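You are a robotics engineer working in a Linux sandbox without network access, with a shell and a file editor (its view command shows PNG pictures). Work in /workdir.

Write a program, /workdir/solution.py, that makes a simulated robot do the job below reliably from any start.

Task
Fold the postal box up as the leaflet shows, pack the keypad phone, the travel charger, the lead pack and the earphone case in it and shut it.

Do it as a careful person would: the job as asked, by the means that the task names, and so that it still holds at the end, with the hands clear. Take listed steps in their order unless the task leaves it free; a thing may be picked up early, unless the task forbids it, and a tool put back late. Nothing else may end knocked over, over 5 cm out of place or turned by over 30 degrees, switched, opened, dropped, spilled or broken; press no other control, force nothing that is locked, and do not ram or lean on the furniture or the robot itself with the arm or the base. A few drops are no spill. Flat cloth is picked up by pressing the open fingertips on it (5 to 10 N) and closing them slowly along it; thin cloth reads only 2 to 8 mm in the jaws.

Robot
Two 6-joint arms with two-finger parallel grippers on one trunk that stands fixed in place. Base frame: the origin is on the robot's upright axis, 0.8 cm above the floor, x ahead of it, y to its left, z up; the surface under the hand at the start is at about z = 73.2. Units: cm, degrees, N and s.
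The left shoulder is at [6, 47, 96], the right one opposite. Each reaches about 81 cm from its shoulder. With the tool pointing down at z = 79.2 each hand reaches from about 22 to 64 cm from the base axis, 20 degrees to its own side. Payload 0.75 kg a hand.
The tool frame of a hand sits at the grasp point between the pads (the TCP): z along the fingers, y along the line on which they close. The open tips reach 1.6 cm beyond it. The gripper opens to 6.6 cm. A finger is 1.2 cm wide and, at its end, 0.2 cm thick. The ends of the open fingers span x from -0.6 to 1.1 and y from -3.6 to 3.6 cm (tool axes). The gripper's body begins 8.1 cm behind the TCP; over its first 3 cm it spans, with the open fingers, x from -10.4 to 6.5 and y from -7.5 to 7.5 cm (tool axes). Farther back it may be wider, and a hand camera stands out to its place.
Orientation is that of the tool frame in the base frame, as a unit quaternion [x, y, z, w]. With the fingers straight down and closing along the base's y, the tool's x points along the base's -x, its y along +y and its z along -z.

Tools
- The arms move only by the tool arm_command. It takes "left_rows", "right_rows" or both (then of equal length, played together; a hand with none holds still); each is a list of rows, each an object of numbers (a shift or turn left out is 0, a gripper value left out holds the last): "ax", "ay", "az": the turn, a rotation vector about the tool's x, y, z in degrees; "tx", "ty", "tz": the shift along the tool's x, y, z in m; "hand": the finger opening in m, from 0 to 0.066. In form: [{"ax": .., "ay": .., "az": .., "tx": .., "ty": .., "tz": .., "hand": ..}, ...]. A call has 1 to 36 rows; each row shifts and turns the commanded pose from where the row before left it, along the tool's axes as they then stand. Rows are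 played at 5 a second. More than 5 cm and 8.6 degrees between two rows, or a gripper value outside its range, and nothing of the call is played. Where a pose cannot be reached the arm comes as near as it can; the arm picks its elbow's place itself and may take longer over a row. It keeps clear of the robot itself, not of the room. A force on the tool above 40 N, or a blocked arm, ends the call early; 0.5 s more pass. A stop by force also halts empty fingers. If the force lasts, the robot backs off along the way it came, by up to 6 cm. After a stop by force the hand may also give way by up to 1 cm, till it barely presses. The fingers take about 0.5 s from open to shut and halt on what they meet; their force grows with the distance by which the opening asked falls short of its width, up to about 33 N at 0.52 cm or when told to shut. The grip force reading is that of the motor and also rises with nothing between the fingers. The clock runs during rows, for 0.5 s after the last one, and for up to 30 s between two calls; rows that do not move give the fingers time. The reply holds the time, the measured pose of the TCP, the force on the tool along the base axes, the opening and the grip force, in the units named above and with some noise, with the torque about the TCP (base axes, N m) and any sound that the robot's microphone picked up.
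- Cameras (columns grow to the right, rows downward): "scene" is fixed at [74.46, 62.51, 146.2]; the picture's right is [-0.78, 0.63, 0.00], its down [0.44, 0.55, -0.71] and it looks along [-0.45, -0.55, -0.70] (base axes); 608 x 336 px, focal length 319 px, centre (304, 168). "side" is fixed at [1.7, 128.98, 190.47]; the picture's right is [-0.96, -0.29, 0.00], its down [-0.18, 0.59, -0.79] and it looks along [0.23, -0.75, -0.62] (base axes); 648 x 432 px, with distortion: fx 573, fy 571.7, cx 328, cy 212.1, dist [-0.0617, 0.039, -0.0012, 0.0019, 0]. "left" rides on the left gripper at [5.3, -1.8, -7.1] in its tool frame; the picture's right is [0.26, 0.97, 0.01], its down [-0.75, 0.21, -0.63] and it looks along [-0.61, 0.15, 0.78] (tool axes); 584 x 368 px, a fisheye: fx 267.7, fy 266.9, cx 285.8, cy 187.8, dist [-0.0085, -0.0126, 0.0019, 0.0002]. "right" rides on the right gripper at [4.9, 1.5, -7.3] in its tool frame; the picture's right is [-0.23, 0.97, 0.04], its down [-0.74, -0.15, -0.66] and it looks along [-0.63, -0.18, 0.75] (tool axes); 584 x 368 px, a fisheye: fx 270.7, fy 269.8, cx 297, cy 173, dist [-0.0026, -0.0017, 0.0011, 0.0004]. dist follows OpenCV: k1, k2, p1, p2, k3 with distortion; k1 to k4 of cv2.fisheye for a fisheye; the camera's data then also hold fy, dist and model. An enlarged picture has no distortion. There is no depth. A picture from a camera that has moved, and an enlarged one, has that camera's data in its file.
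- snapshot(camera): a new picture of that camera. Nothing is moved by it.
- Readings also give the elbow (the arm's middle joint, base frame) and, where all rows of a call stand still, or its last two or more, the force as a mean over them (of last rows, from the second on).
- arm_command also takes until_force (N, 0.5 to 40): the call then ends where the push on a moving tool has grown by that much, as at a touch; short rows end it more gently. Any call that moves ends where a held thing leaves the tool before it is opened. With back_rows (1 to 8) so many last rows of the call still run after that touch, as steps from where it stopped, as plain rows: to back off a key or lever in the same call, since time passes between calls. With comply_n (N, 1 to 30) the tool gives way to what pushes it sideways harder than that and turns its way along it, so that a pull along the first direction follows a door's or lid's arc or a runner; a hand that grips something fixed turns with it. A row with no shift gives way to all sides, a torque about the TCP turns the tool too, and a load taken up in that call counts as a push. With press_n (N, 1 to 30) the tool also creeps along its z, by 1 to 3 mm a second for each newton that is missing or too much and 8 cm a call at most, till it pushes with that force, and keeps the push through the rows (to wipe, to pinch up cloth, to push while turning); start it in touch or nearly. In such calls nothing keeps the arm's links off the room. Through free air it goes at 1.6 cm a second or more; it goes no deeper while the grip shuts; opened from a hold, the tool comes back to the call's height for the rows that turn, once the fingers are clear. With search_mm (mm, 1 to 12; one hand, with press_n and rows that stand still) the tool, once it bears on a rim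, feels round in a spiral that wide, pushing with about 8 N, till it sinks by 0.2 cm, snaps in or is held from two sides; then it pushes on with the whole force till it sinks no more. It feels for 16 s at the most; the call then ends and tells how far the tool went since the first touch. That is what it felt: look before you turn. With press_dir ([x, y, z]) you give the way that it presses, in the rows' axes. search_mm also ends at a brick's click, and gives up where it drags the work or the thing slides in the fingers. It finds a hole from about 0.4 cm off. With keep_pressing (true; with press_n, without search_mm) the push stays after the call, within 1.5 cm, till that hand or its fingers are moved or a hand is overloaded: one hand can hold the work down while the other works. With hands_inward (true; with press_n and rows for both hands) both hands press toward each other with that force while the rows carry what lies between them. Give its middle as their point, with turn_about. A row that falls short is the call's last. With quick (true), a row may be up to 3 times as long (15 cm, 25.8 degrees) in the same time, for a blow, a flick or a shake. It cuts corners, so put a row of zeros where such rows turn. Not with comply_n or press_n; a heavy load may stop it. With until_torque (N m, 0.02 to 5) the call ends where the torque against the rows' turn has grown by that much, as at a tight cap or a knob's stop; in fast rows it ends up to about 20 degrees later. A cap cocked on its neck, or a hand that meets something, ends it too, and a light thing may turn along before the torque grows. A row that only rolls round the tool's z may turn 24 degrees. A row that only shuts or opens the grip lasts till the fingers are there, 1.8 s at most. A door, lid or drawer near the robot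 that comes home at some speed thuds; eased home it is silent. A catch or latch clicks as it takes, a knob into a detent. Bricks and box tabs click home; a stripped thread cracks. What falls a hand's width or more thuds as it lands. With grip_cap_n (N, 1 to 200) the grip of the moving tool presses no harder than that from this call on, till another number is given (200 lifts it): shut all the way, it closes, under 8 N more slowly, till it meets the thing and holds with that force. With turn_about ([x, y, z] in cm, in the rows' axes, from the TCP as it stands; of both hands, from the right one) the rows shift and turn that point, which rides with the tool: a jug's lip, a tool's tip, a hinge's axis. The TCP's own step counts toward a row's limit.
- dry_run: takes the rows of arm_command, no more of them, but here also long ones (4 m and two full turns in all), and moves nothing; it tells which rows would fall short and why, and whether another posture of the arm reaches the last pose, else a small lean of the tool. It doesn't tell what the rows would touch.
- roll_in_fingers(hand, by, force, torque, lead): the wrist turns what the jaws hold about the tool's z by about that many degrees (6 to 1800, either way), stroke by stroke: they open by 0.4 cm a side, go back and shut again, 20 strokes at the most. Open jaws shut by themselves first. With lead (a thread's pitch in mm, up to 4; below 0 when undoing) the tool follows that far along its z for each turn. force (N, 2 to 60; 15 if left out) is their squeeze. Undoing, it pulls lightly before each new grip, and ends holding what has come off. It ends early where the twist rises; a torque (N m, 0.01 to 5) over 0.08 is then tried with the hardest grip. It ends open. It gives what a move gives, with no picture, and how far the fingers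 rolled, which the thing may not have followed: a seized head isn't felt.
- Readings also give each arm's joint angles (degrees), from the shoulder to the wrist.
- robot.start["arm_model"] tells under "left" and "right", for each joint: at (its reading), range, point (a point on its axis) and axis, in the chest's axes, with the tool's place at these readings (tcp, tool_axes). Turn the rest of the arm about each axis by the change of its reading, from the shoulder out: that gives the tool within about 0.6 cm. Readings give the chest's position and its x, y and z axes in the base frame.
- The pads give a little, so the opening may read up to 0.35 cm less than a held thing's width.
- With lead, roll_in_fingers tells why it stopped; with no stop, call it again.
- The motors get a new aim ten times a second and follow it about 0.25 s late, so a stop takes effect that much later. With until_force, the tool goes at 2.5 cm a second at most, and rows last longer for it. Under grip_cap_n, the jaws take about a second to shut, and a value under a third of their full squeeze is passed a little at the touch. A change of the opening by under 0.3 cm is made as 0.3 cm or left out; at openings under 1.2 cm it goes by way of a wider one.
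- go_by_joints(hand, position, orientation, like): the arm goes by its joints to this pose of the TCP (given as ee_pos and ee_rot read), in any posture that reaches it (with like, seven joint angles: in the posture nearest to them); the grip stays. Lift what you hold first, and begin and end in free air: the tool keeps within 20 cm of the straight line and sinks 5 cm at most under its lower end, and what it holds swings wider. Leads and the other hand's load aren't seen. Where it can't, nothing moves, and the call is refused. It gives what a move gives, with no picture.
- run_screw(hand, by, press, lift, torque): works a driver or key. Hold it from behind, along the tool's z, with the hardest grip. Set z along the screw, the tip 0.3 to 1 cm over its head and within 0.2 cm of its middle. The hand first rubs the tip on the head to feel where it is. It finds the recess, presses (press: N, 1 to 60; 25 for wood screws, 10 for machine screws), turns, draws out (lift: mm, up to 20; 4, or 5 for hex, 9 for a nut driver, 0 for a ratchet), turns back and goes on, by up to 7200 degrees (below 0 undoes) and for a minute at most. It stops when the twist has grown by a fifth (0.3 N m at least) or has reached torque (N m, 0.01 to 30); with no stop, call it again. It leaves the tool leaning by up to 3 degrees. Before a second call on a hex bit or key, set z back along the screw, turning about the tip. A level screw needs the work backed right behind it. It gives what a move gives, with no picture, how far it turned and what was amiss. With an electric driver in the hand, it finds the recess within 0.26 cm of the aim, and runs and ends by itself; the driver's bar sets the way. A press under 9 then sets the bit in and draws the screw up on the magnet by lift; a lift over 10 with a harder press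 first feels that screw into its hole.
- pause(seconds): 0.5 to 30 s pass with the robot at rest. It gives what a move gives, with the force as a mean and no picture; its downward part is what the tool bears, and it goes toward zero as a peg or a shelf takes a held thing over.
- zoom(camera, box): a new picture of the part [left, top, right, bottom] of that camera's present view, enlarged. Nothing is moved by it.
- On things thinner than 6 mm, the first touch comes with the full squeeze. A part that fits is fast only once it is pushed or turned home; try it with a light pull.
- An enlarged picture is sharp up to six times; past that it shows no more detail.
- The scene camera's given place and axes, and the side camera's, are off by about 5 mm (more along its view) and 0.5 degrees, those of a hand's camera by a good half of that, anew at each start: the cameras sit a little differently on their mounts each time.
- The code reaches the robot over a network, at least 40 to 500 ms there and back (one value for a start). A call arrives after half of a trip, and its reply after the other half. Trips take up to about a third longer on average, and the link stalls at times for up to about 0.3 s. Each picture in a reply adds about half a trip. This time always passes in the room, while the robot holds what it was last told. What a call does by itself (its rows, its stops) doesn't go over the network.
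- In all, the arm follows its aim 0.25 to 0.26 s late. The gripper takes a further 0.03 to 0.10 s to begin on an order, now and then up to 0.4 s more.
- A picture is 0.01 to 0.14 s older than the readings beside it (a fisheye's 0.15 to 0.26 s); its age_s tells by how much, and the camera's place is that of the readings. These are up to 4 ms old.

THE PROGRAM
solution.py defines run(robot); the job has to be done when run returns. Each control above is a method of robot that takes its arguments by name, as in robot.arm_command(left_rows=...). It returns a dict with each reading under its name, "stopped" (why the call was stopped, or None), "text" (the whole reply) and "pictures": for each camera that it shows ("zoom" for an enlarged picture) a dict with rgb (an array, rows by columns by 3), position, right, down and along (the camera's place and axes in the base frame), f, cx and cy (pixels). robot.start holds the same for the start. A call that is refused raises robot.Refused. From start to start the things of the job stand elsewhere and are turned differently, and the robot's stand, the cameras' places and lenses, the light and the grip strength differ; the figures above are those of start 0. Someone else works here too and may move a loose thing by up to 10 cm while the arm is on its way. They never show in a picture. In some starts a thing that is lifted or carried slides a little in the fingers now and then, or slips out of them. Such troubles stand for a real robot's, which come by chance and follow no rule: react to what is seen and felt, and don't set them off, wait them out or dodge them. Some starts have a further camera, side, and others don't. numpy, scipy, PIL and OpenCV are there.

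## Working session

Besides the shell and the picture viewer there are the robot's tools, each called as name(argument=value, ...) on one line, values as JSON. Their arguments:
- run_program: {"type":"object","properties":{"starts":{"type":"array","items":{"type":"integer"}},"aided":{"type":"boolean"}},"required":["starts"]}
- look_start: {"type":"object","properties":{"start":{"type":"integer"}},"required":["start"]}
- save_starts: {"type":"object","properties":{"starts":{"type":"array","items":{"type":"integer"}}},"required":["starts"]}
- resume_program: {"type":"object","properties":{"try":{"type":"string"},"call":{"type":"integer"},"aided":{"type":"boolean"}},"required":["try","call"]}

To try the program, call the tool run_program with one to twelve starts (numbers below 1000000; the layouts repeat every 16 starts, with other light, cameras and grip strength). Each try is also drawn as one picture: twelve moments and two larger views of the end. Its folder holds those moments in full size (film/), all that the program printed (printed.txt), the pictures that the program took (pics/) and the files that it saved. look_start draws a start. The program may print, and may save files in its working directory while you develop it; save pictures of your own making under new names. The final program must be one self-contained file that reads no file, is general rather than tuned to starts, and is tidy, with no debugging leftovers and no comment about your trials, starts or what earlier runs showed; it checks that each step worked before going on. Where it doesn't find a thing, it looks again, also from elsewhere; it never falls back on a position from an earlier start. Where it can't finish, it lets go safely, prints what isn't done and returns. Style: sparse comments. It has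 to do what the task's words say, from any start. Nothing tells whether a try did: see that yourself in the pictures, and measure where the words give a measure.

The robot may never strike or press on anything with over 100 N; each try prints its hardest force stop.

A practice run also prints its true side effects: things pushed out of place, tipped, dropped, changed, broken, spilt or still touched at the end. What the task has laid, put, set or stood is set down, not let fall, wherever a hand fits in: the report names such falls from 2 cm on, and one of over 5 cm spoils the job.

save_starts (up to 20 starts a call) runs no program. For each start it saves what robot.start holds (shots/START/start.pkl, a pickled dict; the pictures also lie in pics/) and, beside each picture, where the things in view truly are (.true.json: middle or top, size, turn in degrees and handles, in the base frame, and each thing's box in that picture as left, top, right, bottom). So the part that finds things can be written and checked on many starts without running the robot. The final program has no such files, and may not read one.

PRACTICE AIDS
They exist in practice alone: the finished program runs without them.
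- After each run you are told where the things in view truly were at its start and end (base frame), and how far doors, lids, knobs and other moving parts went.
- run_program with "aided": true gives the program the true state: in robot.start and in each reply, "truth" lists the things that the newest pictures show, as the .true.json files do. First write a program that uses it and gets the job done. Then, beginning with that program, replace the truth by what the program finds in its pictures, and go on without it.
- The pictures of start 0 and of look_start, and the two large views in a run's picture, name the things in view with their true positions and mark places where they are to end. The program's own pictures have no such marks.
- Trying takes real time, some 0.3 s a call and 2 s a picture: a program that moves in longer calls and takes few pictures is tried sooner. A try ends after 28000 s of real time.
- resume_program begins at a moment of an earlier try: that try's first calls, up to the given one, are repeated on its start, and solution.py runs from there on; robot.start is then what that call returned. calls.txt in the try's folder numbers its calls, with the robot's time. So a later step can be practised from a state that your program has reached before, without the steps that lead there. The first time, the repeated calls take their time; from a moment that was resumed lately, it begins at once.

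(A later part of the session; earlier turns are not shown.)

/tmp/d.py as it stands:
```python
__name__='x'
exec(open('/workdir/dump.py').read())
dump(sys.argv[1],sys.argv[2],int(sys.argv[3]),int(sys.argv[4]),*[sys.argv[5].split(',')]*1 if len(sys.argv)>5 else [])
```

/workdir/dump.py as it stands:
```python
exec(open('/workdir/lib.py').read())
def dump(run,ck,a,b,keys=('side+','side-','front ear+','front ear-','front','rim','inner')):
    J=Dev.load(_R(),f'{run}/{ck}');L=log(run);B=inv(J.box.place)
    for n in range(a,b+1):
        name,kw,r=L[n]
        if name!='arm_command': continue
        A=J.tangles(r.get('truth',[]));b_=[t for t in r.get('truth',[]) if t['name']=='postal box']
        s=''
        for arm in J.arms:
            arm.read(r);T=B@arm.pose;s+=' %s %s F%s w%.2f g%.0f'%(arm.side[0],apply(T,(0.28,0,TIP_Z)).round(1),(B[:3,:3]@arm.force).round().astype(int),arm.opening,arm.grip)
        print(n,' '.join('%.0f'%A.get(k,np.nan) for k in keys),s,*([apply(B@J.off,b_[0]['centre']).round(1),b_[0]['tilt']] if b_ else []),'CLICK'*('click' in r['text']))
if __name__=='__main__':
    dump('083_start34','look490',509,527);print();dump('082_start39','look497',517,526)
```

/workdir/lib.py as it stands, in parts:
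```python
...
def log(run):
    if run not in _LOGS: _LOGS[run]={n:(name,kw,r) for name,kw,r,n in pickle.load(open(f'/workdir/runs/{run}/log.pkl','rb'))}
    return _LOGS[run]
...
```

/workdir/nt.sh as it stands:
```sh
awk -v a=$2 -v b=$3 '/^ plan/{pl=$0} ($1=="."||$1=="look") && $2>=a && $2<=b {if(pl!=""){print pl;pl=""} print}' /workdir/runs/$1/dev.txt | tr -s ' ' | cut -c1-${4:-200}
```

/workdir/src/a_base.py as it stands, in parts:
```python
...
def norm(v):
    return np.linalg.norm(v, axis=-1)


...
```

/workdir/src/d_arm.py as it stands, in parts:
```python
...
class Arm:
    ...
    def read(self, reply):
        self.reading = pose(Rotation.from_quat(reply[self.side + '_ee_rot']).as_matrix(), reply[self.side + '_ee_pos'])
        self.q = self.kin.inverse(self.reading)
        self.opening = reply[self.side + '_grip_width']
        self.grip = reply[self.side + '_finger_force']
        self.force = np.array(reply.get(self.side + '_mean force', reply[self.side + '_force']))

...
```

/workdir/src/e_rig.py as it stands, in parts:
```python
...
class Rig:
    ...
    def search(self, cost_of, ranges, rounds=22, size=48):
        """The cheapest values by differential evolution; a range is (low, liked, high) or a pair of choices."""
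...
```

```bash
cd /workdir && sh_() { bash nt.sh $1 $2 $3 150 | sed 's/ flap [0-9na]* e/ e/; s/ m0.0//; s/ along.*pitch=\(.*\) lean/ p=\1 lean/'; }; for a in "104 1056 1161" "109 1033 1181"; do set -- $a; echo == $1; sh_ 087_start$1 $2 $3; done; for s in 97 99 101 106; do echo == $s; sh_ 087_start$s 900 2000 | grep -E "flap 1[0-9][0-9]/"; done
```

```text
== 104
 plan along=0.0 pitch=0.0 spin=180.0 flip=180.0 fault=0.0 score=0.0 right
 look 1056 [44.4 -7.6] -179.0 d0.23 ag0.80 back=39/38 lid=7/10 rim=84/80! inner=95/99! wing+=99/94!
 plan p=-0.1 lean=-62.0 spin=180.0 hpitch=9.5 hspin=180.0 fault=0.0 score=0.0 right
 look 1063 [44.5 -7.5] -179.0 d0.17 ag0.54 UNSURE flap=69/55! wing+=99/94! back=39/31! rim=84/80!
 look 1065 [44.4 -7.5] -179.0 d0.16 ag0.57 flap=69/55! wing+=99/94! rim=84/80! inner=95/99! back=39/31!
 . 1074 back 49/nan lid 7/25 e [-0.7 0.9 0.8] w 6.61 box [-0.5 -3.6 0. ] 1 0 
 . 1075 back 68/21 lid 7/55 e [-0.6 0. 0.9] w 6.61 m0.4 box [-0.6 -3.6 0. ] 2 0 
 . 1076 back 87/58 lid 7/32 e [ 0.4 -0.4 -0.1] w 6.55 m0.2 box [-0.6 -3.6 0. ] 1 0 
 . 1077 back 90/69 lid 24/32 e [ 0.3 -0.2 -0.3] w 6.55 m-0.6 box [-0.6 -3.6 0. ] 1 0 
 . 1078 back 90/90 lid 43/40 e [ 1.3 -2.1 0. ] w 6.55 m-1.3 box [-0.2 -2.9 0. ] 2 0 
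 . 1079 back 90/90 lid 62/42 e [ 0.6 -1.5 1. ] w 6.53 m-1.3 box [-0.9 -3.1 0. ] 3 0 
 . 1080 back 90/90 lid 62/42 e [ 0.6 -1.5 1. ] w 6.57 m1.1 box [-0.9 -3.1 0. ] 3 0 
 . 1081 back 90/90 lid 62/42 e [ 0.6 -1.5 1. ] w 6.61 m3.9 box [-0.9 -3.1 0. ] 3 0 
 . 1082 e [-0.5 -1. -0.4] w 1.93 box [-1.4 -2.1 0.1] 3 1 
 . 1083 e [-0.3 -0.4 -0.4] w 1.93 box [-1.5 -2.5 0. ] 5 0 
 . 1090 back 90/60 lid 71/42 flap 75/110 e [ 0.2 -0.3 -0.1] w 5.09 box [ 0.1 -8.8 0. ] 3 0 
 . 1091 back 90/62 lid 71/43 flap 92/104 e [ 0.3 -0.1 -0.3] w 4.48 box [ 0.1 -8.8 0. ] 3 0 
 . 1092 back 90/67 lid 71/39 flap 106/102 e [ 0.7 0.2 -0.3] w 4.0 box [ 0.1 -8.8 0. ] 3 0 
 . 1097 back 90/64 lid 80/48 flap 103/105 e [0.3 0.6 0.6] w 4.0 box [ 0.1 -8.8 0. ] 3 0 
 . 1098 back 90/52 lid 83/27 flap 70/nan e [-1.1 -1. -0.1] w 4.28 box [ 0.1 -8.9 0. ] 3 0 
 . 1099 back 90/52 lid 84/27 flap 40/nan e [-1.1 -0.9 -0. ] w 5.49 box [ 0.1 -8.9 0. ] 3 0 
 . 1100 back 90/52 lid 88/27 flap 35/nan e [-0.8 -0.9 -0.6] w 6.5 box [ 0.1 -8.9 0. ] 3 0 
 . 1101 back 90/52 lid 91/27 flap 35/nan e [-0.5 -1. -1. ] w 6.5 box [ 0.1 -8.9 0. ] 3 0 
 . 1102 back 90/52 lid 89/27 flap 35/nan e [-1. -1. -0.5] w 6.5 box [ 0.1 -8.9 0. ] 3 0 
 look 1109 [44.7 -7.2] -176.0 d8.58 ag0.27 UNSURE back=86/46! lid=11/25! flap=88/63! wing+=99/94!
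 look 1112 [44.1 1.1] -175.0 d0.21 ag0.80 back=47/46 lid=24/25 flap=88/63! wing+=99/94!
 plan p=-0.0 lean=-62.0 spin=180.0 hpitch=-0.1 hspin=180.0 fault=0.0 score=0.0 right
 look 1118 [44.1 1.2] -175.0 d0.15 ag0.74 flap=88/63! wing+=99/94!
 . 1127 back 57/56 lid 24/27 e [ 0.1 -0.3 0. ] w 5.96 box [ 0. -0.1 0. ] 0 0 
 . 1128 back 76/71 lid 24/32 e [-0. -0.1 -0.1] w 5.96 m-0.5 box [ 0. -0.1 0. ] 0 0 
 . 1129 back 90/87 lid 29/35 e [-0. -0.2 0.1] w 5.98 m-0.6 box [ 0. -0.1 0. ] 0 0 
 . 1130 back 90/90 lid 48/52 e [ 0.4 -0.5 -0.4] w 6.61 m-0.9 box [ 0.1 -0.6 0. ] 0 0 
 . 1131 back 90/91 lid 62/64 e [ 0.3 -0.4 -0.4] w 6.61 m-1.8 box [ 0.1 -0.6 0. ] 0 0 
 . 1132 e [-0.3 -0.3 0.2] w 0.0 box [-0. -0.5 0. ] 0 0 
 . 1133 e [-0.3 -0.2 0.2] w 0.0 box [-0. -0.6 0. ] 1 0 
 . 1140 back 90/86 lid 71/76 flap 75/88 e [-0.1 -0.6 -0.2] w 5.06 box [ 0.4 -2.2 0. ] 0 0 
 . 1141 back 90/86 lid 71/77 flap 92/92 e [-0.1 -0.7 -0.2] w 4.48 box [ 0.4 -1.6 0. ] 0 0 
 . 1142 back 90/86 lid 71/78 flap 106/112 e [-0.1 -0.5 -0.1] w 4.05 box [ 0.4 -1.6 0. ] 0 0 
 . 1147 back 90/86 lid 80/83 flap 103/113 e [0. 0.3 0.3] w 4.03 box [ 0.2 -1. 0. ] 1 0 
 . 1148 back 90/87 lid 83/84 flap 70/92 e [0.1 0.5 0.5] w 4.34 box [ 0.4 -0.7 0. ] 1 0 
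 . 1149 back 90/87 lid 84/84 flap 40/91 e [0.2 0.7 0.5] w 5.47 box [ 0.4 -0.7 0. ] 1 0 
 . 1150 back 90/87 lid 88/91 flap 35/89 e [0.5 0.7 0. ] w 6.48 box [ 0.4 -0.7 0. ] 1 0 
 . 1151 back 90/88 lid 91/93 flap 35/87 e [0.5 0.5 0. ] w 6.48 box [ 0.4 -0.7 0. ] 1 0 
 . 1152 back 90/88 lid 89/94 flap 35/86 e [0.5 0.6 0.1] w 6.46 box [ 0.4 -0.7 0. ] 1 0 
 look 1159 [43.7 1.7] -175.0 d0.07 ag0.85 back=88/88 lid=94/94
== 109
 plan along=-0.0 pitch=-1.5 spin=180.0 flip=180.0 fault=0.0 score=0.0 right
 look 1033 [39.8 2.1] -169.0 d0.17 ag0.92 back=36/37 lid=11/10
 plan p=-0.0 lean=-62.0 spin=180.0 hpitch=-0.1 hspin=180.0 fault=0.0 score=0.0 right
 look 1040 [39.8 2.1] -169.0 d0.17 ag0.89 
 . 1048 back 45/46 lid 11/10 e [-0.1 0.2 0.2] w 6.57 box [-0.1 -0.1 0. ] 0 0 
 . 1049 back 65/62 lid 11/13 e [ 0.1 0.2 -0. ] w 6.55 m0.1 box [-0.1 -0.1 0. ] 0 0 
 . 1050 back 84/80 lid 11/16 e [0.2 0.1 0.2] w 6.55 m0.4 box [-0.1 -0.1 0. ] 0 0 
 . 1051 back 90/90 lid 24/20 e [0.1 0.3 0.1] w 6.57 m0.5 box [-0.1 -0.1 0. ] 0 0 
 . 1052 back 90/91 lid 43/34 e [ 1.2 -1.1 -0.3] w 6.55 m1.0 box [-0.1 -2.7 0. ] 1 0 
 . 1053 back 90/91 lid 62/41 e [ 0.6 -0.6 0.5] w 6.53 m0.4 box [-0.6 -2.9 0. ] 2 0 
 . 1054 back 90/91 lid 62/41 e [ 0.6 -0.6 0.5] w 6.55 m1.4 box [-0.6 -2.9 0. ] 2 0 
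 . 1055 back 90/91 lid 62/41 e [ 0.5 -0.6 0.5] w 6.57 m2.5 box [-0.6 -2.9 0. ] 2 0 
 . 1056 e [-0.4 -0.8 -0.9] w 2.21 box [-1.1 -1.9 0.2] 3 1 
 . 1057 e [-0.2 -0.3 -1. ] w 2.19 box [-1. -2.2 0.2] 3 1 
 . 1064 back 90/60 lid 71/20 flap 75/nan e [ 0. -0.2 -0.5] w 5.05 box [-0.8 -8.4 0. ] -2 0 
 . 1065 back 90/64 lid 71/22 flap 92/nan e [ 0.4 0. -0.4] w 4.54 box [-0.7 -8.5 0. ] -3 0 
 . 1066 back 90/67 lid 71/23 flap 106/nan e [ 0.6 0.4 -0.2] w 3.94 box [-0.6 -8.6 0. ] -3 0 
 . 1070 back 90/63 lid 80/23 flap 103/nan e [0.1 0.2 0.4] w 3.94 box [-0.6 -8.6 0. ] -3 0 
 . 1071 back 90/52 lid 83/23 flap 70/nan e [-0.1 -0.8 -0.4] w 4.35 box [-0.6 -8.6 0. ] -3 0 
 . 1072 back 90/52 lid 84/23 flap 40/nan e [-0.2 -0.8 -0.3] w 5.44 box [-0.6 -8.6 0. ] -3 0 
 . 1073 back 90/52 lid 88/23 flap 35/nan e [-0.1 -0.7 -0.3] w 6.45 box [-0.6 -8.6 0. ] -3 0 
 . 1074 back 90/52 lid 91/23 flap 35/nan e [-0. -0.7 -0.3] w 6.45 box [-0.6 -8.6 0. ] -3 0 
 . 1075 back 90/52 lid 89/23 flap 35/nan e [-0.3 -0.6 -0.1] w 6.45 box [-0.6 -8.6 0. ] -3 0 
 look 1082 [38.8 10.5] -172.0 d0.17 ag0.78 back=46/46 lid=21/21 flap=88/62!
 plan p=-0.1 lean=-62.0 spin=180.0 hpitch=-0.1 hspin=180.0 fault=0.0 score=0.0 right
 look 1089 [38.8 10.5] -172.0 d0.09 ag0.78 flap=88/62!
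 . 1098 back 56/56 lid 21/22 e [0. 0.1 0.1] w 6.57 box [ 0.1 -0.1 0. ] 0 0 
 . 1099 back 76/73 lid 21/27 e [ 0.1 -0.1 -0. ] w 6.57 m0.1 box [ 0.1 -0.1 0. ] 0 0 
 . 1100 back 90/86 lid 27/34 e [ 0. -0. 0.2] w 6.58 m-0.0 box [ 0.1 -0.1 0. ] 0 0 
 . 1101 back 90/90 lid 47/47 e [ 1.5 -1.3 0. ] w 6.57 m0.1 box [ 0.8 -1.6 0. ] -4 0 
 . 1102 back 90/91 lid 62/46 e [ 1.1 -1.5 0.9] w 6.57 m0.1 box [ 0.5 -2.7 0. ] -2 0 
 . 1103 back 90/91 lid 62/46 e [ 1.1 -1.5 0.9] w 6.58 m1.8 box [ 0.5 -2.7 0. ] -2 0 
 . 1104 back 90/90 lid 62/46 e [ 1.1 -1.5 0.9] w 6.6 m3.8 box [ 0.5 -2.7 0. ] -2 0 
 . 1105 e [-0.4 -0.1 -0.1] w 1.88 box [ 0.1 -1. 0.1] -2 0 
 . 1106 e [-0.4 -0.1 -0.1] w 1.83 box [ 0. -1.1 0. ] -1 0 
 . 1115 back 90/63 lid 71/37 flap 75/111 e [-0.1 -0.2 0.1] w 5.08 box [-0. -7.9 0. ] 1 0 
 . 1116 back 90/63 lid 71/41 flap 92/97 e [-0. -0.3 0.1] w 4.49 box [-0. -7.9 0. ] 1 0 
 . 1117 back 90/64 lid 71/41 flap 106/92 e [0.1 0.1 0.3] w 3.99 box [-0. -7.9 0. ] 1 0 
 . 1122 back 90/60 lid 80/56 flap 103/104 e [ 0.1 0. -0.1] w 3.99 box [-0. -7.9 0. ] 1 0 
 . 1123 back 90/44 lid 83/64 flap 70/132 e [-0.1 -0.7 -0.7] w 4.29 box [-0. -7.9 0. ] 1 0 
 . 1124 back 90/55 lid 84/44 flap 40/nan e [-0. -0.8 -0.7] w 5.49 box [-0. -8. 0.] 1 0 
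 . 1125 back 90/57 lid 88/40 flap 35/nan e [ 0.2 -0.5 -0.6] w 6.5 box [-0. -8. 0.] 1 0 
 . 1126 back 90/57 lid 91/40 flap 35/nan e [ 0.2 -0.6 -0.6] w 6.48 box [-0. -8. 0.] 1 0 
 . 1127 back 90/58 lid 89/40 flap 35/nan e [ 0.2 -0.5 -0.5] w 6.5 box [-0. -8. 0.] 1 0 
 look 1134 [37.8 18.3] -171.0 d0.26 ag0.80 back=49/48 lid=32/33 flap=88/74!
 plan p=-0.0 lean=-62.0 spin=180.0 hpitch=0.1 hspin=180.0 fault=0.0 score=0.0 right
 look 1140 [37.9 18.4] -171.0 d0.18 ag0.78 flap=88/74!
 . 1149 back 58/60 lid 32/34 e [ 0.1 -0.4 -0.1] w 4.67 box [ 0.1 -0.1 0. ] 1 0 
 . 1150 back 77/74 lid 32/40 e [-0.1 -0.1 -0.2] w 4.67 m-0.4 box [ 0.1 -0.1 0. ] 1 0 
 . 1151 back 90/90 lid 38/42 e [ 0.2 -0.5 -0.1] w 6.6 m-0.7 box [-0.1 -0.5 0.1] 1 0 
 . 1152 back 90/91 lid 57/57 e [ 0.1 -0.5 -0. ] w 6.6 m-0.8 box [-0.1 -0.6 0. ] 1 0 
 . 1153 back 90/91 lid 62/61 e [ 0.1 -0.4 -0.1] w 6.6 m-0.9 box [-0.1 -0.6 0. ] 1 0 
 . 1154 e [-0.6 -0.4 0.1] w 0.0 box [-0.2 -0.5 0. ] 1 0 
 . 1155 e [-0.2 -0.1 0. ] w 0.0 box [-0.2 -0.6 0. ] 1 0 
 . 1160 back 90/91 lid 71/72 flap 75/74 e [-0. -0.3 -0.3] w 5.1 box [-0.4 -0.8 0. ] 1 0 
 . 1161 back 90/90 lid 71/73 flap 92/89 e [-0.2 -0.3 -0.2] w 4.51 box [-0.4 -0.8 0. ] 1 0 
 . 1162 back 90/90 lid 71/73 flap 106/109 e [-0.2 -0.3 -0.2] w 3.94 box [-0.4 -0.8 0. ] 1 0 
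 . 1167 back 90/88 lid 80/82 flap 103/108 e [0.1 0.1 0.3] w 3.96 box [-0.3 -0.9 0. ] 1 0 
 . 1168 back 90/88 lid 83/85 flap 70/92 e [ 0.4 0.1 -0.1] w 4.37 box [-0.2 -0.8 0. ] 2 0 
 . 1169 back 90/88 lid 84/86 flap 40/92 e [ 0.5 0.1 -0.1] w 5.49 box [-0.2 -0.8 0. ] 2 0 
 . 1170 back 90/87 lid 88/89 flap 35/90 e [0.4 0.5 0.4] w 6.53 box [-0.2 -0.8 0. ] 2 0 
 . 1171 back 90/87 lid 91/89 flap 35/90 e [0.3 0.5 1.1] w 6.5 box [-0.2 -0.8 0. ] 2 0 
 . 1172 back 90/87 lid 89/89 flap 35/90 e [0.4 0.5 0.7] w 6.51 box [-0.2 -0.8 0. ] 2 0 
 look 1179 [38. 19.1] -170.0 d0.13 ag0.87 back=88/87 lid=87/89
== 97
 . 977 back 90/86 lid 71/76 flap 106/114 e [-0.1 0.3 0.1] w 3.96 box [-0.2 -0.7 -0. ] -1 0 
 . 982 back 90/86 lid 80/82 flap 103/106 e [0.2 0.2 0.4] w 3.94 box [-0.2 -0.6 -0. ] -1 0 
== 99
 . 1138 back 90/90 lid 71/71 flap 106/117 e [0.1 0.1 0.3] w 3.96 box [ 0.1 -0.9 -0. ] 0 0 
 . 1142 back 90/90 lid 80/77 flap 103/119 e [0.1 0.3 0.4] w 3.96 box [ 0.2 -1.1 -0. ] 0 0 
== 101
 . 1059 back 90/90 lid 71/69 flap 106/122 e [-0. 0.3 -0. ] w 4.02 box [-0.1 -1.2 0. ] 0 0 
 . 1064 back 90/90 lid 80/76 flap 103/120 e [0.1 0.2 0.4] w 4.05 box [ 0.1 -1.4 0. ] 0 0 
== 106
 . 1015 back 90/90 lid 71/74 flap 106/121 e [-0.2 0.2 -0.3] w 4.0 box [-0.1 -0.9 0. ] 1 0 
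 . 1020 back 90/89 lid 80/79 flap 103/114 e [0.1 0.2 0.4] w 4.0 box [ 0.2 -1. 0. ] 0 0 
```

```bash
cd /workdir && cat > rg.sh <<'EOF'
# rg.sh RUN ckA ckB : dev log between two checkpoints
awk -v a=$2 -v b=$3 '/^CK/{on=($2>=a&&$2<b)} on' /workdir/runs/$1/dev.txt | tr -s ' ' | sed 's/ m0.0//; s/ (the readings.*//' | cut -c1-${4:-170}
EOF
bash rg.sh 087_start105 487 505; bash rg.sh 087_start105 822 868; bash rg.sh 087_start105 909 984 | grep -v '^ \.'; bash rg.sh 087_start105 1089 1252; python3 /tmp/d.py 087_start105 822 828 840 flap
```

```text
CK 487 Roll front 163 t=938
 plan along=0.0 pitch=8.1 lean=-34.5 last_lean=-37.6 spin=0.0 hx=-1.4 hy=4.6 hturn=45.6 hlean=-22.7 hpitch=26.1 fault=0.1 score=0.3 left
 look 499 [33.7 6.6] -165.0 d0.09 ag0.85 
trying again: the box has moved
 look 505 [33.2 6.7] -165.0 d0.05 ag0.84 front=-1/0 rim=1/0 inner=2/-0
CK 822 Sweep flap 122 t=1574
 plan along=-0.3 pitch=-0.4 lean=-32.1 last_lean=-14.5 spin=180.0 hx=-1.0 hy=18.8 hturn=-56.1 hlean=21.8 hpitch=12.8 fault=0.0 score=0.1 right
 look 834 [33.3 31.2] 178.0 d0.06 ag0.93 inner=95/99! rim=84/80!
trying again: stopped in row 8 (right hand): the force on the tool passed its limit at 40 N
 look 845 [33.3 31.2] 178.0 d0.04 ag0.94 flap=-0/0 rim=84/80! inner=95/99!
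CK 845 Sweep flap 128 t=1615
 plan along=0.3 pitch=-6.8 lean=-28.8 last_lean=-19.5 spin=180.0 hx=-1.6 hy=17.8 hturn=-138.8 hlean=-12.0 hpitch=10.8 fault=0.0 score=0.3 right
 look 857 [33.2 31.3] 178.0 d0.04 ag0.95 inner=95/99! rim=84/80!
trying again: stopped in row 9 (right hand): the force on the tool passed its limit at 40 N
 look 868 [33.5 31.6] 177.0 d0.03 ag0.93 flap=-1/0 rim=84/80! inner=95/99!
CK 909 Lid back 120 t=1723
 place [33.6 31.6] 177.0 -> [40.5 6.4] -174.0 fault 0.0
 look 918 [33.6 31.6] 177.0 d0.11 ag0.86 rim=84/80! inner=95/99! flap=76/71!
 look 931 [40.7 6.9] -174.0 d0.04 ag0.95 rim=84/80! inner=95/99!
 plan along=-1.2 pitch=10.5 lean=-47.0 last_lean=-37.3 spin=180.0 hx=-0.8 hy=0.3 hturn=-101.6 hlean=-13.5 hpitch=22.5 fault=0.0 score=0.1 right
 look 941 [40.7 6.9] -174.0 d0.13 ag0.90 inner=95/99! flap=76/71! rim=84/80!
 look 953 [40.6 7.1] -174.0 d0.20 ag0.91 UNSURE back=12/13 lid=1/-0 flap=76/71! inner=95/99! rim=84/80!
 look 957 [40.6 7. ] -174.0 d0.19 ag0.88 UNSURE back=14/13 lid=-1/-0 flap=76/71! inner=95/99! rim=84/80!
 look 961 [40.6 7. ] -174.0 d0.18 ag0.88 back=11/13 lid=3/-0 flap=76/71! inner=95/99! rim=84/80!
 look 980 [40.6 6.9] -174.0 d0.17 ag0.89 UNSURE back=42/37! lid=2/9! flap=76/71! rim=84/80! inner=95/99!
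 look 982 [40.7 7. ] -174.0 d0.11 ag0.90 back=38/37 lid=7/9 rim=84/80! inner=95/99! flap=76/71!
DONE raise_back_wall 982 t=1889
 item 984 earphone case calls 2 err [0. 0.2] 0 [-0.4 -0.2] box [-15. -29.4] tilt 0
CK 1089 Put travel charger t=2100
 place [40.6 6.9] -174.0 -> [39.1 2.4] -170.0 fault 0.0
 look 1098 [40.6 6.8] -174.0 d0.20 ag0.92 rim=84/80! inner=95/99!
 . 1104 e [ 0.2 -0.3 0.6] w 0.2 box [2.2 3.9 0.1] 4 0 
 look 1112 [39.1 2.2] -170.0 d0.19 ag0.90 rim=84/80! inner=95/99!
 item 1114 travel charger calls 2 err [0.1 0.1] 1 [0. 0.] box [-9.7 40.4] tilt 0
 plan along=-0.0 pitch=-0.2 spin=180.0 flip=180.0 fault=0.0 score=0.0 right
 transfer 1114 travel charger [ 55.7 -35.8] -> [33.4 4.6] along=-0.0 pitch=-0.2 spin=180.0 flip=180.0 fault=0.0 score=0.0 right
 look 1133 [39. 2.2] -170.0 d0.17 ag0.88 rim=84/80! inner=95/99!
 look 1143 [39.1 2.2] -170.0 d0.17 ag0.91 rim=84/80! inner=95/99!
 item 1145 travel charger calls 2 err [-0.1 0.1] 1 [-0.1 0.1] box [ 5. -3.] tilt 0
 item 1147 earphone case calls 2 err [-0. 0.] 0 [-0.2 -0.2] box [6. 3.5] tilt 0
 item 1149 keypad phone calls 2 err [-0. -0.2] 0 [0. 0.3] box [-3.9 3.9] tilt 0
 item 1151 lead pack calls 2 err [ 0. -0.2] 0 [0.2 0.6] box [-4. -3.1] tilt 0
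 item 1153 travel charger calls 2 err [-0. -0.] 1 [-0. -0.] box [ 5.1 -3.2] tilt 0
DONE pack 1153 t=2214
 look 1157 [39.1 2.2] -170.0 d0.18 ag0.74 UNSURE back=71/36! lid=100/9! rim=84/80! inner=95/99!
 look 1159 [39.1 2.2] -170.0 d0.17 ag0.93 UNSURE back=43/30! lid=-0/7! flap=76/61! rim=84/80!
 look 1161 [39.1 2.3] -170.0 d0.07 ag0.81 UNSURE back=32/30 lid=15/7! flap=76/61! rim=84/80!
CK 1163 Shut back 152 t=2250
 plan along=0.0 pitch=0.0 lean=-62.0 spin=180.0 hpitch=-0.1 hspin=180.0 fault=0.0 score=0.0 right
 look 1169 [39. 2.2] -170.0 d0.18 ag0.70 flap=76/61! rim=84/80! inner=95/99! lid=15/7!
trying again: stopped in row 3 (right hand): the force on the tool passed its limit at 40 N
 look 1184 [40.2 -4.2] -170.0 d0.24 ag0.73 back=30/28 lid=24/26 flap=76/62! rim=84/80! inner=95/99!
CK 1184 Shut back 152 t=2284
 plan along=-0.0 pitch=0.1 lean=-62.0 spin=180.0 hpitch=0.2 hspin=180.0 fault=0.0 score=0.0 right
 look 1191 [40.2 -7.8] -170.0 d0.35 ag0.59 flap=76/62! rim=84/80!
trying again: the box has moved
 look 1195 [39.8 -8. ] -170.0 d0.73 ag0.64 back=30/26 lid=22/26 flap=76/62! rim=84/80!
CK 1195 Shut back 152 t=2303
 plan along=-0.0 pitch=0.0 lean=-62.0 spin=180.0 hpitch=-0.1 hspin=180.0 fault=0.0 score=0.0 right
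 look 1202 [ 41.2 -12.8] -172.0 d0.38 ag0.57 flap=76/62! rim=84/80!
trying again: the box has moved
 look 1206 [ 41.1 -12.8] -172.0 d0.42 ag0.64 UNSURE back=30/29 lid=45/26! flap=76/62! rim=84/80!
 look 1208 [ 41.3 -12.6] -171.0 d0.15 ag0.67 UNSURE back=29/29 lid=26/26 flap=76/62! rim=84/80! inner=95/99!
 look 1211 [ 41.2 -12.6] -171.0 d10.14 ag0.49 UNSURE back=29/8! lid=25/19! rim=84/80! inner=95/99! flap=76/62!
the box does not look as it should
 look 1219 [ 32.7 -18.4] -167.0 d0.26 ag0.68 back=13/8! lid=11/19! flap=76/62! rim=84/80!
CK 1219 Shut back 152 t=2377
 place [ 32.7 -18.4] -167.0 -> [34.4 -8. ] -170.0 fault 0.7
 look 1228 [ 33. -18.4] -167.0 d0.18 ag0.70 rim=84/80! inner=95/99! back=13/8!
 . 1234 flap nan e [0.1 0. 0.2] w 0.2 box [-4. -9.4 0. ] -1 0 
 look 1240 [34.7 -8.5] -169.0 d0.12 ag0.68 rim=84/80! inner=95/99! back=13/8!
 place [34.7 -8.5] -169.0 -> [34.8 -5.8] -170.0 fault 0.7
 plan along=-0.0 pitch=-0.0 lean=-58.7 spin=0.0 hpitch=-0.8 hspin=180.0 fault=0.7 score=0.7 right
 look 1248 [ 34.3 -10.6] 176.0 d0.32 ag0.57 flap=76/58! wing-=91/87! back=13/2! rim=84/80!
trying again: the box has moved
 look 1252 [ 34.4 -10.5] 177.0 d0.18 ag0.76 back=1/2 lid=16/14 flap=76/58! wing-=91/87! rim=84/80!
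828 0  l [-1.2 18.3  0.1] F[-1  3 17] w0.00 g20 r [ 4.1 26.2  6.7] F[ -5 -12  -5] w0.00 g22 [ 0. -0.  0.] 0 
829 0  l [-1.2 18.3  0.1] F[-3 10 25] w0.00 g20 r [ 4.1 26.2  6.7] F[ -6 -12  -4] w0.00 g21 [ 0. -0.  0.] 0 
830 0  l [-1.2 18.3  0.1] F[-3  9 24] w0.00 g20 r [-0.4 32.3  7.4] F[5 9 0] w6.58 g0 [ 0. -0.  0.] 0 
835 0  l [-1.2 18.3  0.1] F[-3 10 25] w0.00 g20 r [-0.2 31.5  1.8] F[-1 -2  4] w6.58 g0 [ 0. -0.  0.] 0 
836 0  l [-1.2 18.3  0.1] F[-3  9 25] w0.00 g20 r [ 0.1 31.8  1.3] F[ 7 12  3] w6.58 g0 [ 0. -0.  0.] 0 
837 0  l [-1.2 18.3  0.1] F[-2  9 25] w0.00 g20 r [-0.1 31.5  1.5] F[ 7 12  3] w6.58 g0 [ 0. -0.  0.] 0 
838 0  l [-1.2 18.3  0.1] F[-2  9 25] w0.00 g20 r [-0.4 30.9  0.9] F[-1  0  2] w6.58 g0 [ 0. -0.  0.] 0 
839 0  l [-1.2 18.3  0.2] F[ 0 -1  4] w0.00 g20 r [-0.2 30.8  0.1] F[2 3 1] w6.58 g0 [ 0. -0.  0.] 0 
840 0  l [-2.  15.7  6.4] F[ 0  0 -7] w0.00 g20 r [-0.2 30.8  0.1] F[ -7 -11   0] w6.58 g0 [ 0. -0.  0.] 0 
```

```bash
cd /workdir && python3 /tmp/d.py 087_start105 1163 1163 1200 back,lid; cat > /tmp/t.py <<'EOF'
exec(open('/workdir/lib.py').read())
L=log(sys.argv[1])
for n in sys.argv[2:]:
    name,kw,r=L[int(n)]
    print(n,{k:len(v) for k,v in kw.items() if 'rows' in k},r['stopped'],r['left_joint angles'],r['right_joint angles'],r['left_ee_pos'],r['right_ee_pos'],r['right_elbow'])
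EOF
python3 /tmp/t.py 087_start105 839 862; grep -i "force" runs/087_start105/calls.txt | head
```

```text
1164 30 7  l [  0.1 -13.6   9. ] F[ 4 -7  2] w0.00 g23 r [ 3.2 11.6 19.2] F[ 8  7 -2] w6.60 g0 [ 0.  -0.1  0. ] 0 
1165 30 7  l [  0.1 -13.6   9. ] F[ 4 -6  2] w0.00 g23 r [-0.  29.4 11.8] F[-1  0  4] w6.60 g0 [ 0.  -0.1  0. ] 0 
1170 nan 7  l [  0.2 -10.1   4.5] F[ 4 -5  4] w0.00 g23 r [-0.1 29.4 11.8] F[-1  0  3] w6.60 g0 [ 0.  -0.1  0. ] 0 
1171 nan 7  l [ 0.1 -9.9  4.5] F[ 5 -6  3] w0.00 g23 r [-0.1 29.4 11.8] F[-2 -1  3] w6.60 g0 [ 0.  -0.1  0. ] 0 
1172 nan 7  l [ 0.  -9.9  4.5] F[ 5 -6  3] w0.00 g23 r [-0.1 29.4 11.8] F[-1  0  3] w6.60 g0 [ 0.  -0.1  0. ] 0 
1173 nan 7  l [-0.  -9.1  3.7] F[ 4 -6  5] w0.00 g23 r [-0.1 29.4 11.8] F[-2  0  4] w6.60 g0 [ 0.  -0.1  0. ] 0 
1174 27 15  l [-0.2 -9.3  3.6] F[ 3 -7  5] w0.00 g22 r [-0.7 26.1  9.9] F[ 1 11 10] w6.60 g0 [-0.3 -0.6  0. ] 0 
1175 20 24  l [-0.2 -9.3  3.6] F[ 4 -7  5] w0.00 g22 r [-0.7 26.1  9.7] F[ 0 12 10] w6.60 g0 [-0.3 -0.6  0. ] 0 
1176 1 49  l [-0.6 -9.6  3.6] F[ 2 -7  4] w0.00 g23 r [-0.1 25.   9.3] F[-5  8  8] w6.60 g0 [-0.4 -0.9  0. ] 0 
1177 -0 51  l [-0.6 -9.6  3.5] F[  1 -10   5] w0.00 g23 r [-0.1 24.6  9.4] F[ 5 17 18] w6.60 g0 [-0.4 -0.9  0. ] 0 
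1178 2 48  l [-0.7 -9.7  3.5] F[ 1 -1  0] w0.00 g22 r [-0.2 24.5  9.3] F[3 1 1] w6.60 g0 [-0.6 -1.   0. ] 0 
1179 4 46  l [ -0.6 -14.    8.9] F[-5  6 -5] w0.00 g22 r [-0.2 24.6  9.3] F[2 1 1] w6.60 g0 [-0.6 -1.1  0. ] 0 
1180 28 26  l [ -0.6 -14.1   8.9] F[-5  6 -6] w0.00 g23 r [ 0.2 30.5 12.2] F[ 1 -1 -8] w6.60 g0 [-0.   6.3  0.1] 0 
1185 28 26  l [ 0.1 -7.   8.9] F[ 5 -7  2] w0.00 g22 r [ 0.2 30.5 12.2] F[ 1 -2 -7] w6.60 g0 [-0.1  6.4  0.1] 0 
1186 28 26  l [  1.4 -34.5  18.4] F[-6  5  0] w6.60 g0 r [ 0.2 30.5 12.2] F[ 1 -1 -7] w6.60 g0 [-0.1  6.4  0.1] 0 
1187 27 26  l [  1.5 -34.6  18.3] F[-5  4  1] w6.60 g0 r [ 0.7 34.2 12.1] F[10  0  3] w5.90 g1 [0.6 9.9 0.1] 0 
1196 26 26  l [ 1.3 -3.5  8.9] F[ 5 -8  2] w0.00 g23 r [ 0.7 34.2 12.1] F[ 9 -1  2] w5.88 g0 [0.5 9.9 0.1] 0 
1197 26 26  l [  1.3 -34.6  18.4] F[-8  6  0] w6.60 g0 r [ 0.7 34.2 12.1] F[ 8 -1  3] w5.90 g0 [0.5 9.9 0. ] 0 
1198 30 25  l [  1.3 -34.6  18.4] F[-7  6  0] w6.60 g0 r [ 1.2 38.8 12.5] F[-3  1  3] w6.30 g0 [ 0.4 15.   0. ] 0 
839 {'right_rows': 16, 'left_rows': 16} stopped in row 8 (right hand): the force on the tool passed its limit at 40 N (the readings are from after the stop); the commanded pose is now the measured one [40.8, 32.7, 0.0, 107.2, 36.1, 37.6, 133.5] [58.8, 49.7, 0.0, 68.9, 2.9, 59.6, 60.1] [34.03, 13.32, 76.64] [33.09, -0.59, 76.53] [19.82, -24.09, 110.91]
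862 {'right_rows': 16, 'left_rows': 16} stopped in row 9 (right hand): the force on the tool passed its limit at 40 N (the readings are from after the stop); the commanded pose is now the measured one [44.2, 30.0, 0.0, 110.1, 22.5, 30.5, 62.3] [57.8, 51.1, 0.0, 66.3, 10.0, 64.0, 55.5] [34.37, 14.09, 76.77] [31.75, -0.18, 76.64] [20.4, -24.09, 110.19]
```

```bash
cd /workdir && bash rg.sh 087_start109 674 847 | sed 's/ rim=[^ ]*!//; s/ inner=[^ ]*!//' | head -48;  python3 /tmp/d.py 087_start109 674 684 691 back,lid
```

```text
CK 674 Lid back 120 t=1166
 plan along=-0.2 pitch=-5.5 lean=-43.7 last_lean=-37.9 spin=180.0 hx=0.5 hy=-0.2 hturn=-82.2 hlean=-4.9 hpitch=26.7 fault=0.0 score=0.1 right
 look 685 [47.6 9. ] 155.0 d0.26 ag0.90 
trying again: stopped in row 7 (right hand): the force on the tool passed its limit at 44 N
 look 695 [47.5 9. ] 155.0 d0.20 ag0.92 back=0/nan lid=-1/-0
CK 695 Lid back 125 t=1194
 plan along=-0.5 pitch=-5.8 lean=-44.4 last_lean=-40.0 spin=180.0 hx=3.6 hy=-1.2 hturn=-95.5 hlean=-2.6 hpitch=23.7 fault=0.0 score=0.1 right
 look 706 [47.6 9.1] 155.0 d0.14 ag0.92 
trying again: stopped in row 7 (right hand): the force on the tool passed its limit at 46 N
 look 717 [47.5 9.1] 155.0 d0.27 ag0.93 back=0/nan lid=-1/0
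CK 717 Lid back 130 t=1227
 place [47.5 9.1] 155.0 -> [38.4 2. ] -170.0 fault 0.1
 look 726 [47.5 9.1] 155.0 d0.29 ag0.91 
 . 730 e [-0. -0.3 -0.2] w 0.84 box [5.5 9.6 0. ] 35 0 
 look 737 [38.3 2.5] -170.0 d0.20 ag0.90 
 place [38.3 2.5] -170.0 -> [44.8 3.5] 166.0 fault 0.0
 look 746 [38.3 2.5] -170.0 d0.19 ag0.93 
 . 752 e [-0.3 0.3 0.3] w 0.18 box [-7. -0.1 0.3] -23 1 
 look 760 [45.1 3.8] 167.0 d0.17 ag0.94 
 place [45.1 3.8] 167.0 -> [38.8 1.6] -179.0 fault 1.0
 plan along=-2.2 pitch=-5.4 lean=-41.9 last_lean=-42.8 spin=180.0 hx=-1.1 hy=-5.0 hturn=-72.2 hlean=1.7 hpitch=30.6 fault=0.8 score=1.1 right
trying again: stopped in row 1 (left hand): the force on the tool passed its limit at 40 N
 look 767 [46.6 0.4] 166.0 d0.19 ag0.92 back=-0/-0 lid=-1/0
CK 767 Lid back 135 t=1324
 place [46.6 0.4] 166.0 -> [41.4 6.9] -178.0 fault 0.2
 look 777 [45.8 0.3] 167.0 d0.23 ag0.94 
 . 783 e [-0.1 0.1 0. ] w 0.18 box [ 6.8 -5.3 0.3] 18 1 
 look 789 [40.4 6.9] -176.0 d0.07 ag0.93 
 plan along=-0.4 pitch=10.9 lean=-40.4 last_lean=-37.6 spin=180.0 hx=-2.0 hy=-5.0 hturn=-90.8 hlean=11.3 hpitch=29.8 fault=0.0 score=0.3 right
trying again: stopped in row 4 (left hand): the force on the tool passed its limit at 40 N
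 look 795 [42. 3.7] -176.0 d0.23 ag0.91 back=1/-0 lid=-2/nan
CK 795 Lid back 140 t=1386
 plan along=-0.1 pitch=8.0 lean=-47.9 last_lean=-33.4 spin=180.0 hx=-2.9 hy=-4.8 hturn=-90.8 hlean=3.9 hpitch=30.0 fault=0.5 score=0.8 right
trying again: stopped in row 4 (left hand): the force on the tool passed its limit at 40 N
 look 801 [43.8 0.9] -176.0 d0.16 ag0.92 back=1/-0 lid=-2/nan
the back does not stay folded
CK 803 Lid back 120 t=1417
 plan along=0.3 pitch=16.5 lean=-44.5 last_lean=-39.5 spin=180.0 hx=1.8 hy=-2.0 hturn=-2.0 hlean=19.9 hpitch=0.7 fault=0.0 score=0.1 right
 look 814 [44.9 1.1] -178.0 d0.24 ag0.87 
 . 819 e [ 0.3 -0.7 0. ] w 6.6 box [-0. -0.2 0. ] 0 0 
 . 820 back 50/42 lid -2/12 e [ 1.2 -1.6 -0.6] w 6.6 box [-0. -0.2 0. ] 0 0 
 . 822 e [ 0.1 -0.2 -0. ] w 6.58 box [-0. -0.2 0. ] 0 0 
 look 826 [45. 1.2] -178.0 d0.10 ag0.89 back=14/14 lid=-2/-0
 . 831 back 24/22 lid -2/2 e [0. 0.1 0.1] w 6.6 box [ 0. -0.1 0. ] 0 0 
 . 832 back 44/36 lid -2/8 e [ 0. 0.2 -0. ] w 6.6 m-0.1 box [ 0. -0.1 0. ] 0 0 
 . 833 back 63/54 lid -2/10 e [ 0. 0.1 -0.1] w 6.6 m0.1 box [ 0. -0.1 0. ] 0 0 
 . 834 back 83/74 lid -2/10 e [ 0.2 0.1 -0.1] w 6.6 m0.2 box [ 0. -0.1 0. ] 0 0 
 . 835 back 90/90 lid 10/11 e [ 0.3 -0.1 -0.4] w 6.6 m0.3 box [ 0. -0.1 0. ] 0 0 
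686 0 -0  l [ 0.5 -0.7  0.4] F[-1  2 17] w0.00 g26 r [-0.3 28.6  3.5] F[3 8 4] w6.58 g0 [ 0.1 -0.3  0. ] 0 
687 0 -0  l [ 0.5 -0.7  0.4] F[-2  2 18] w0.00 g26 r [-0.3 28.6  3.4] F[3 7 5] w6.58 g0 [ 0.1 -0.3  0. ] 0 
688 nan -0  l [ 0.5 -0.7  0.4] F[-1  3 18] w0.00 g26 r [-0.2 27.8  2.4] F[3 7 4] w6.58 g0 [ 0.1 -0.3  0. ] 0 
689 nan -0  l [ 0.5 -0.7  0.3] F[0 0 1] w0.00 g26 r [-0.1 27.7  2. ] F[ 1 -1 -2] w6.53 g0 [ 0.2 -0.3  0. ] 0 
690 nan -0  l [ 1.6 -3.6  6.4] F[-14   3  -4] w0.00 g26 r [-0.1 27.8  2. ] F[ 0  1 -2] w6.53 g0 [ 0.2 -0.3  0. ] 0 
691 nan -0  l [ 1.7 -3.7  6.4] F[-14   1  -5] w0.00 g25 r [-0.6 31.9  7.4] F[-3 -7 -7] w6.58 g0 [ 0.2 -0.3  0. ] 0 
```

```bash
cd /workdir && cat > lifts.py <<'EOF'
exec(open('/workdir/lib.py').read())
for run in sys.argv[1:]:
    L=log(run);lines=open(f'/workdir/runs/{run}/dev.txt').read().split('\n');out=[]
    for i,l in enumerate(lines):
        w=l.split()
        if l.startswith('CK'): name=w[3];kind=w[2]
        if l.startswith(' plan'): side=w[-1]
        if w[:1]==['.'] and w[2]=='e' and kind in('Sweep','Roll','Lid') and lines[i+1].split()[:1]==['.'] and lines[i+1].split()[2]!='e' and lines[i+2].split()[2:3]==['e']:
            n=int(w[1]);F=np.array(L[n][2][side+'_force']);F0=np.array(L[n-1][2][side+'_force'])
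            res=re.search(re.escape(name)+r'=(\S+?)/',lines[i+3]);e=re.search(r'e \[(.*?)\]',l)[1].split()
            out.append('%s%s %.0f,%.0f>%s'%(name,side[0],norm(F[:2]),F[2],res and res[1]))
    print(run[-3:],' | '.join(out))
EOF
python3 lifts.py 087_start{97,99,101,104,105,106,107,109}; python3 /tmp/t.py 087_start109 688 689 711 761 790 796;  python3 /tmp/d.py 087_start109 767 783 791 back,lid
```

```text
t97 side+r 11,-2>13 | side-l 14,3>1 | side-l 16,2>3 | side-l 15,6>30 | frontl 5,-6>-0 | frontl 7,-2>10 | wing-r 15,3>0 | wing-r 14,3>35 | wing+l 9,-3>0 | wing+l 11,-1>37 | flapr 8,-0>9 | backr 1,4>11
t99 side-l 10,5>11 | side+r 8,-0>11 | frontl 4,4>-0 | frontl 1,2>10 | wing+r 6,1>-2 | wing+r 3,-7>-2 | wing+r 8,1>6 | wing+r 4,-10>21 | wing-l 12,2>35 | flapr 14,5>4 | flapr 12,-7>38 | backr 2,2>14
101 side+l 13,-0>0 | side+l 13,-4>1 | side+l 11,-5>28 | side-l 9,3>7 | frontl 8,-5>-1 | frontl 7,-8>13 | wing-r 17,4>-1 | wing-r 17,2>-1 | wing-r 17,3>36 | wing+l 10,-0>-2 | wing+l 11,-5>-2 | wing+l 7,-4>-2 | wing+l 10,-6>29 | flapr 7,3>28 | backr 3,3>14
104 side+l 9,-2>0 | side+l 11,-8>1 | side+l 7,2>8 | side-r 11,5>1 | side-r 8,3>30 | frontl 5,7>-1 | frontl 9,8>-1 | frontl 3,4>11 | wing+l 8,-2>15 | wing-r 15,3>2 | wing-r 16,3>32 | flapr 8,-6>21 | backr 2,3>13
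105 side-l 12,3>13 | side+l 15,1>-1 | side+l 15,0>16 | frontl 9,6>-1 | frontl 12,7>9 | wing+r 13,3>10 | wing-l 12,2>30 | flapr 7,-2>26 | backr 3,3>12
106 side+r 13,-3>21 | side-l 12,5>13 | frontl 4,0>-1 | frontl 4,2>11 | wing-l 12,2>14 | wing+r 8,2>1 | wing+r 7,0>22 | flapr 13,1>18 | backr 5,5>13
107 side-r 10,2>13 | side+l 14,4>5 | side+l 15,1>38 | frontl 4,-4>7 | wing-r 10,1>16 | wing+l 8,2>25 | flapr 6,-9>29 | backr 1,4>11
109 side-r 10,3>14 | side+l 8,-3>10 | frontl 6,5>0 | frontl 5,3>12 | wing-r 13,4>15 | wing+l 17,10>6 | wing+l 15,8>23 | flapr 7,-8>28 | backr 4,4>14
688 {'right_rows': 4} None [35.2, 49.6, 0.0, 75.8, 24.6, 48.7, 82.1] [33.8, 26.5, 0.0, 127.6, 103.4, 24.4, -42.3] [46.52, 10.72, 74.76] [36.01, -17.24, 77.67] [21.6, -36.61, 120.21]
689 {'right_rows': 7, 'left_rows': 7} stopped in row 7 (right hand): the force on the tool passed its limit at 44 N (the readings are from after the stop); the commanded pose is now the measured one [35.2, 49.7, 0.0, 75.7, 24.8, 48.8, 82.1] [33.7, 27.5, 0.0, 127.4, 104.9, 25.1, -43.3] [46.52, 10.75, 74.74] [35.99, -17.13, 77.23] [21.9, -36.39, 119.89]
711 {'right_rows': 8, 'left_rows': 8} stopped in row 7 (right hand): the force on the tool passed its limit at 46 N (the readings are from after the stop); the commanded pose is now the measured one [35.0, 49.2, 0.0, 75.7, 20.5, 57.0, 72.8] [32.9, 27.8, 0.0, 126.7, 103.0, 25.3, -41.5] [44.57, 12.88, 74.87] [36.53, -17.41, 77.23] [22.2, -36.61, 119.8]
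761 {'left_rows': 31} None [31.8, 38.2, 0.0, 87.3, 32.7, 46.3, 98.0] [27.6, 14.2, 0.0, 133.6, 83.9, 27.0, -25.9] [45.97, 13.02, 80.64] [35.31, -21.54, 82.62] [17.59, -40.9, 123.6]
790 {'left_rows': 28} None [28.4, 34.7, 0.0, 94.6, 36.0, 53.5, 95.5] [22.5, -10.2, 0.0, 123.1, 1.9, 67.4, -10.5] [42.13, 16.73, 80.7] [31.72, -35.65, 94.93] [6.5, -46.81, 126.59]
796 {'left_rows': 9} None [32.5, 36.0, 0.0, 91.6, 33.6, 47.0, 97.8] [22.6, -10.2, 0.0, 123.1, 1.9, 67.4, -10.5] [43.47, 13.57, 80.48] [31.72, -35.65, 94.93] [6.5, -46.81, 126.59]
783 -0 nan  l [18.1 -0.9  2.3] F[-9  8 -3] w0.18 g33 r [ 5.6 39.2 19.5] F[ 1  0 -6] w6.58 g0 [ 7.7 -4.7  0.3] 1 
784 -0 nan  l [18.4 -1.1  2.1] F[-9  9 -3] w3.98 g0 r [ 5.6 39.2 19.5] F[ 1  0 -6] w6.58 g0 [ 7.7 -4.7  0. ] 0 
785 -0 nan  l [18.9 -1.2  8.8] F[ 1 -2 -6] w3.98 g0 r [ 5.6 39.2 19.5] F[ 0  0 -5] w6.58 g0 [ 7.7 -4.7  0. ] 0 
790 -0 nan  l [  7.1 -13.7   6.5] F[-3  1  2] w0.00 g26 r [ 5.6 39.2 19.5] F[ 1 -1 -6] w6.58 g0 [ 7.7 -4.7  0. ] 0 
791 -0 nan  l [  5.1 -10.9   5.3] F[-2  1 -1] w0.00 g0 r [ 5.6 39.2 19.5] F[-2 -1  0] w6.58 g0 [ 5.3 -2.2  0. ] 0 
```

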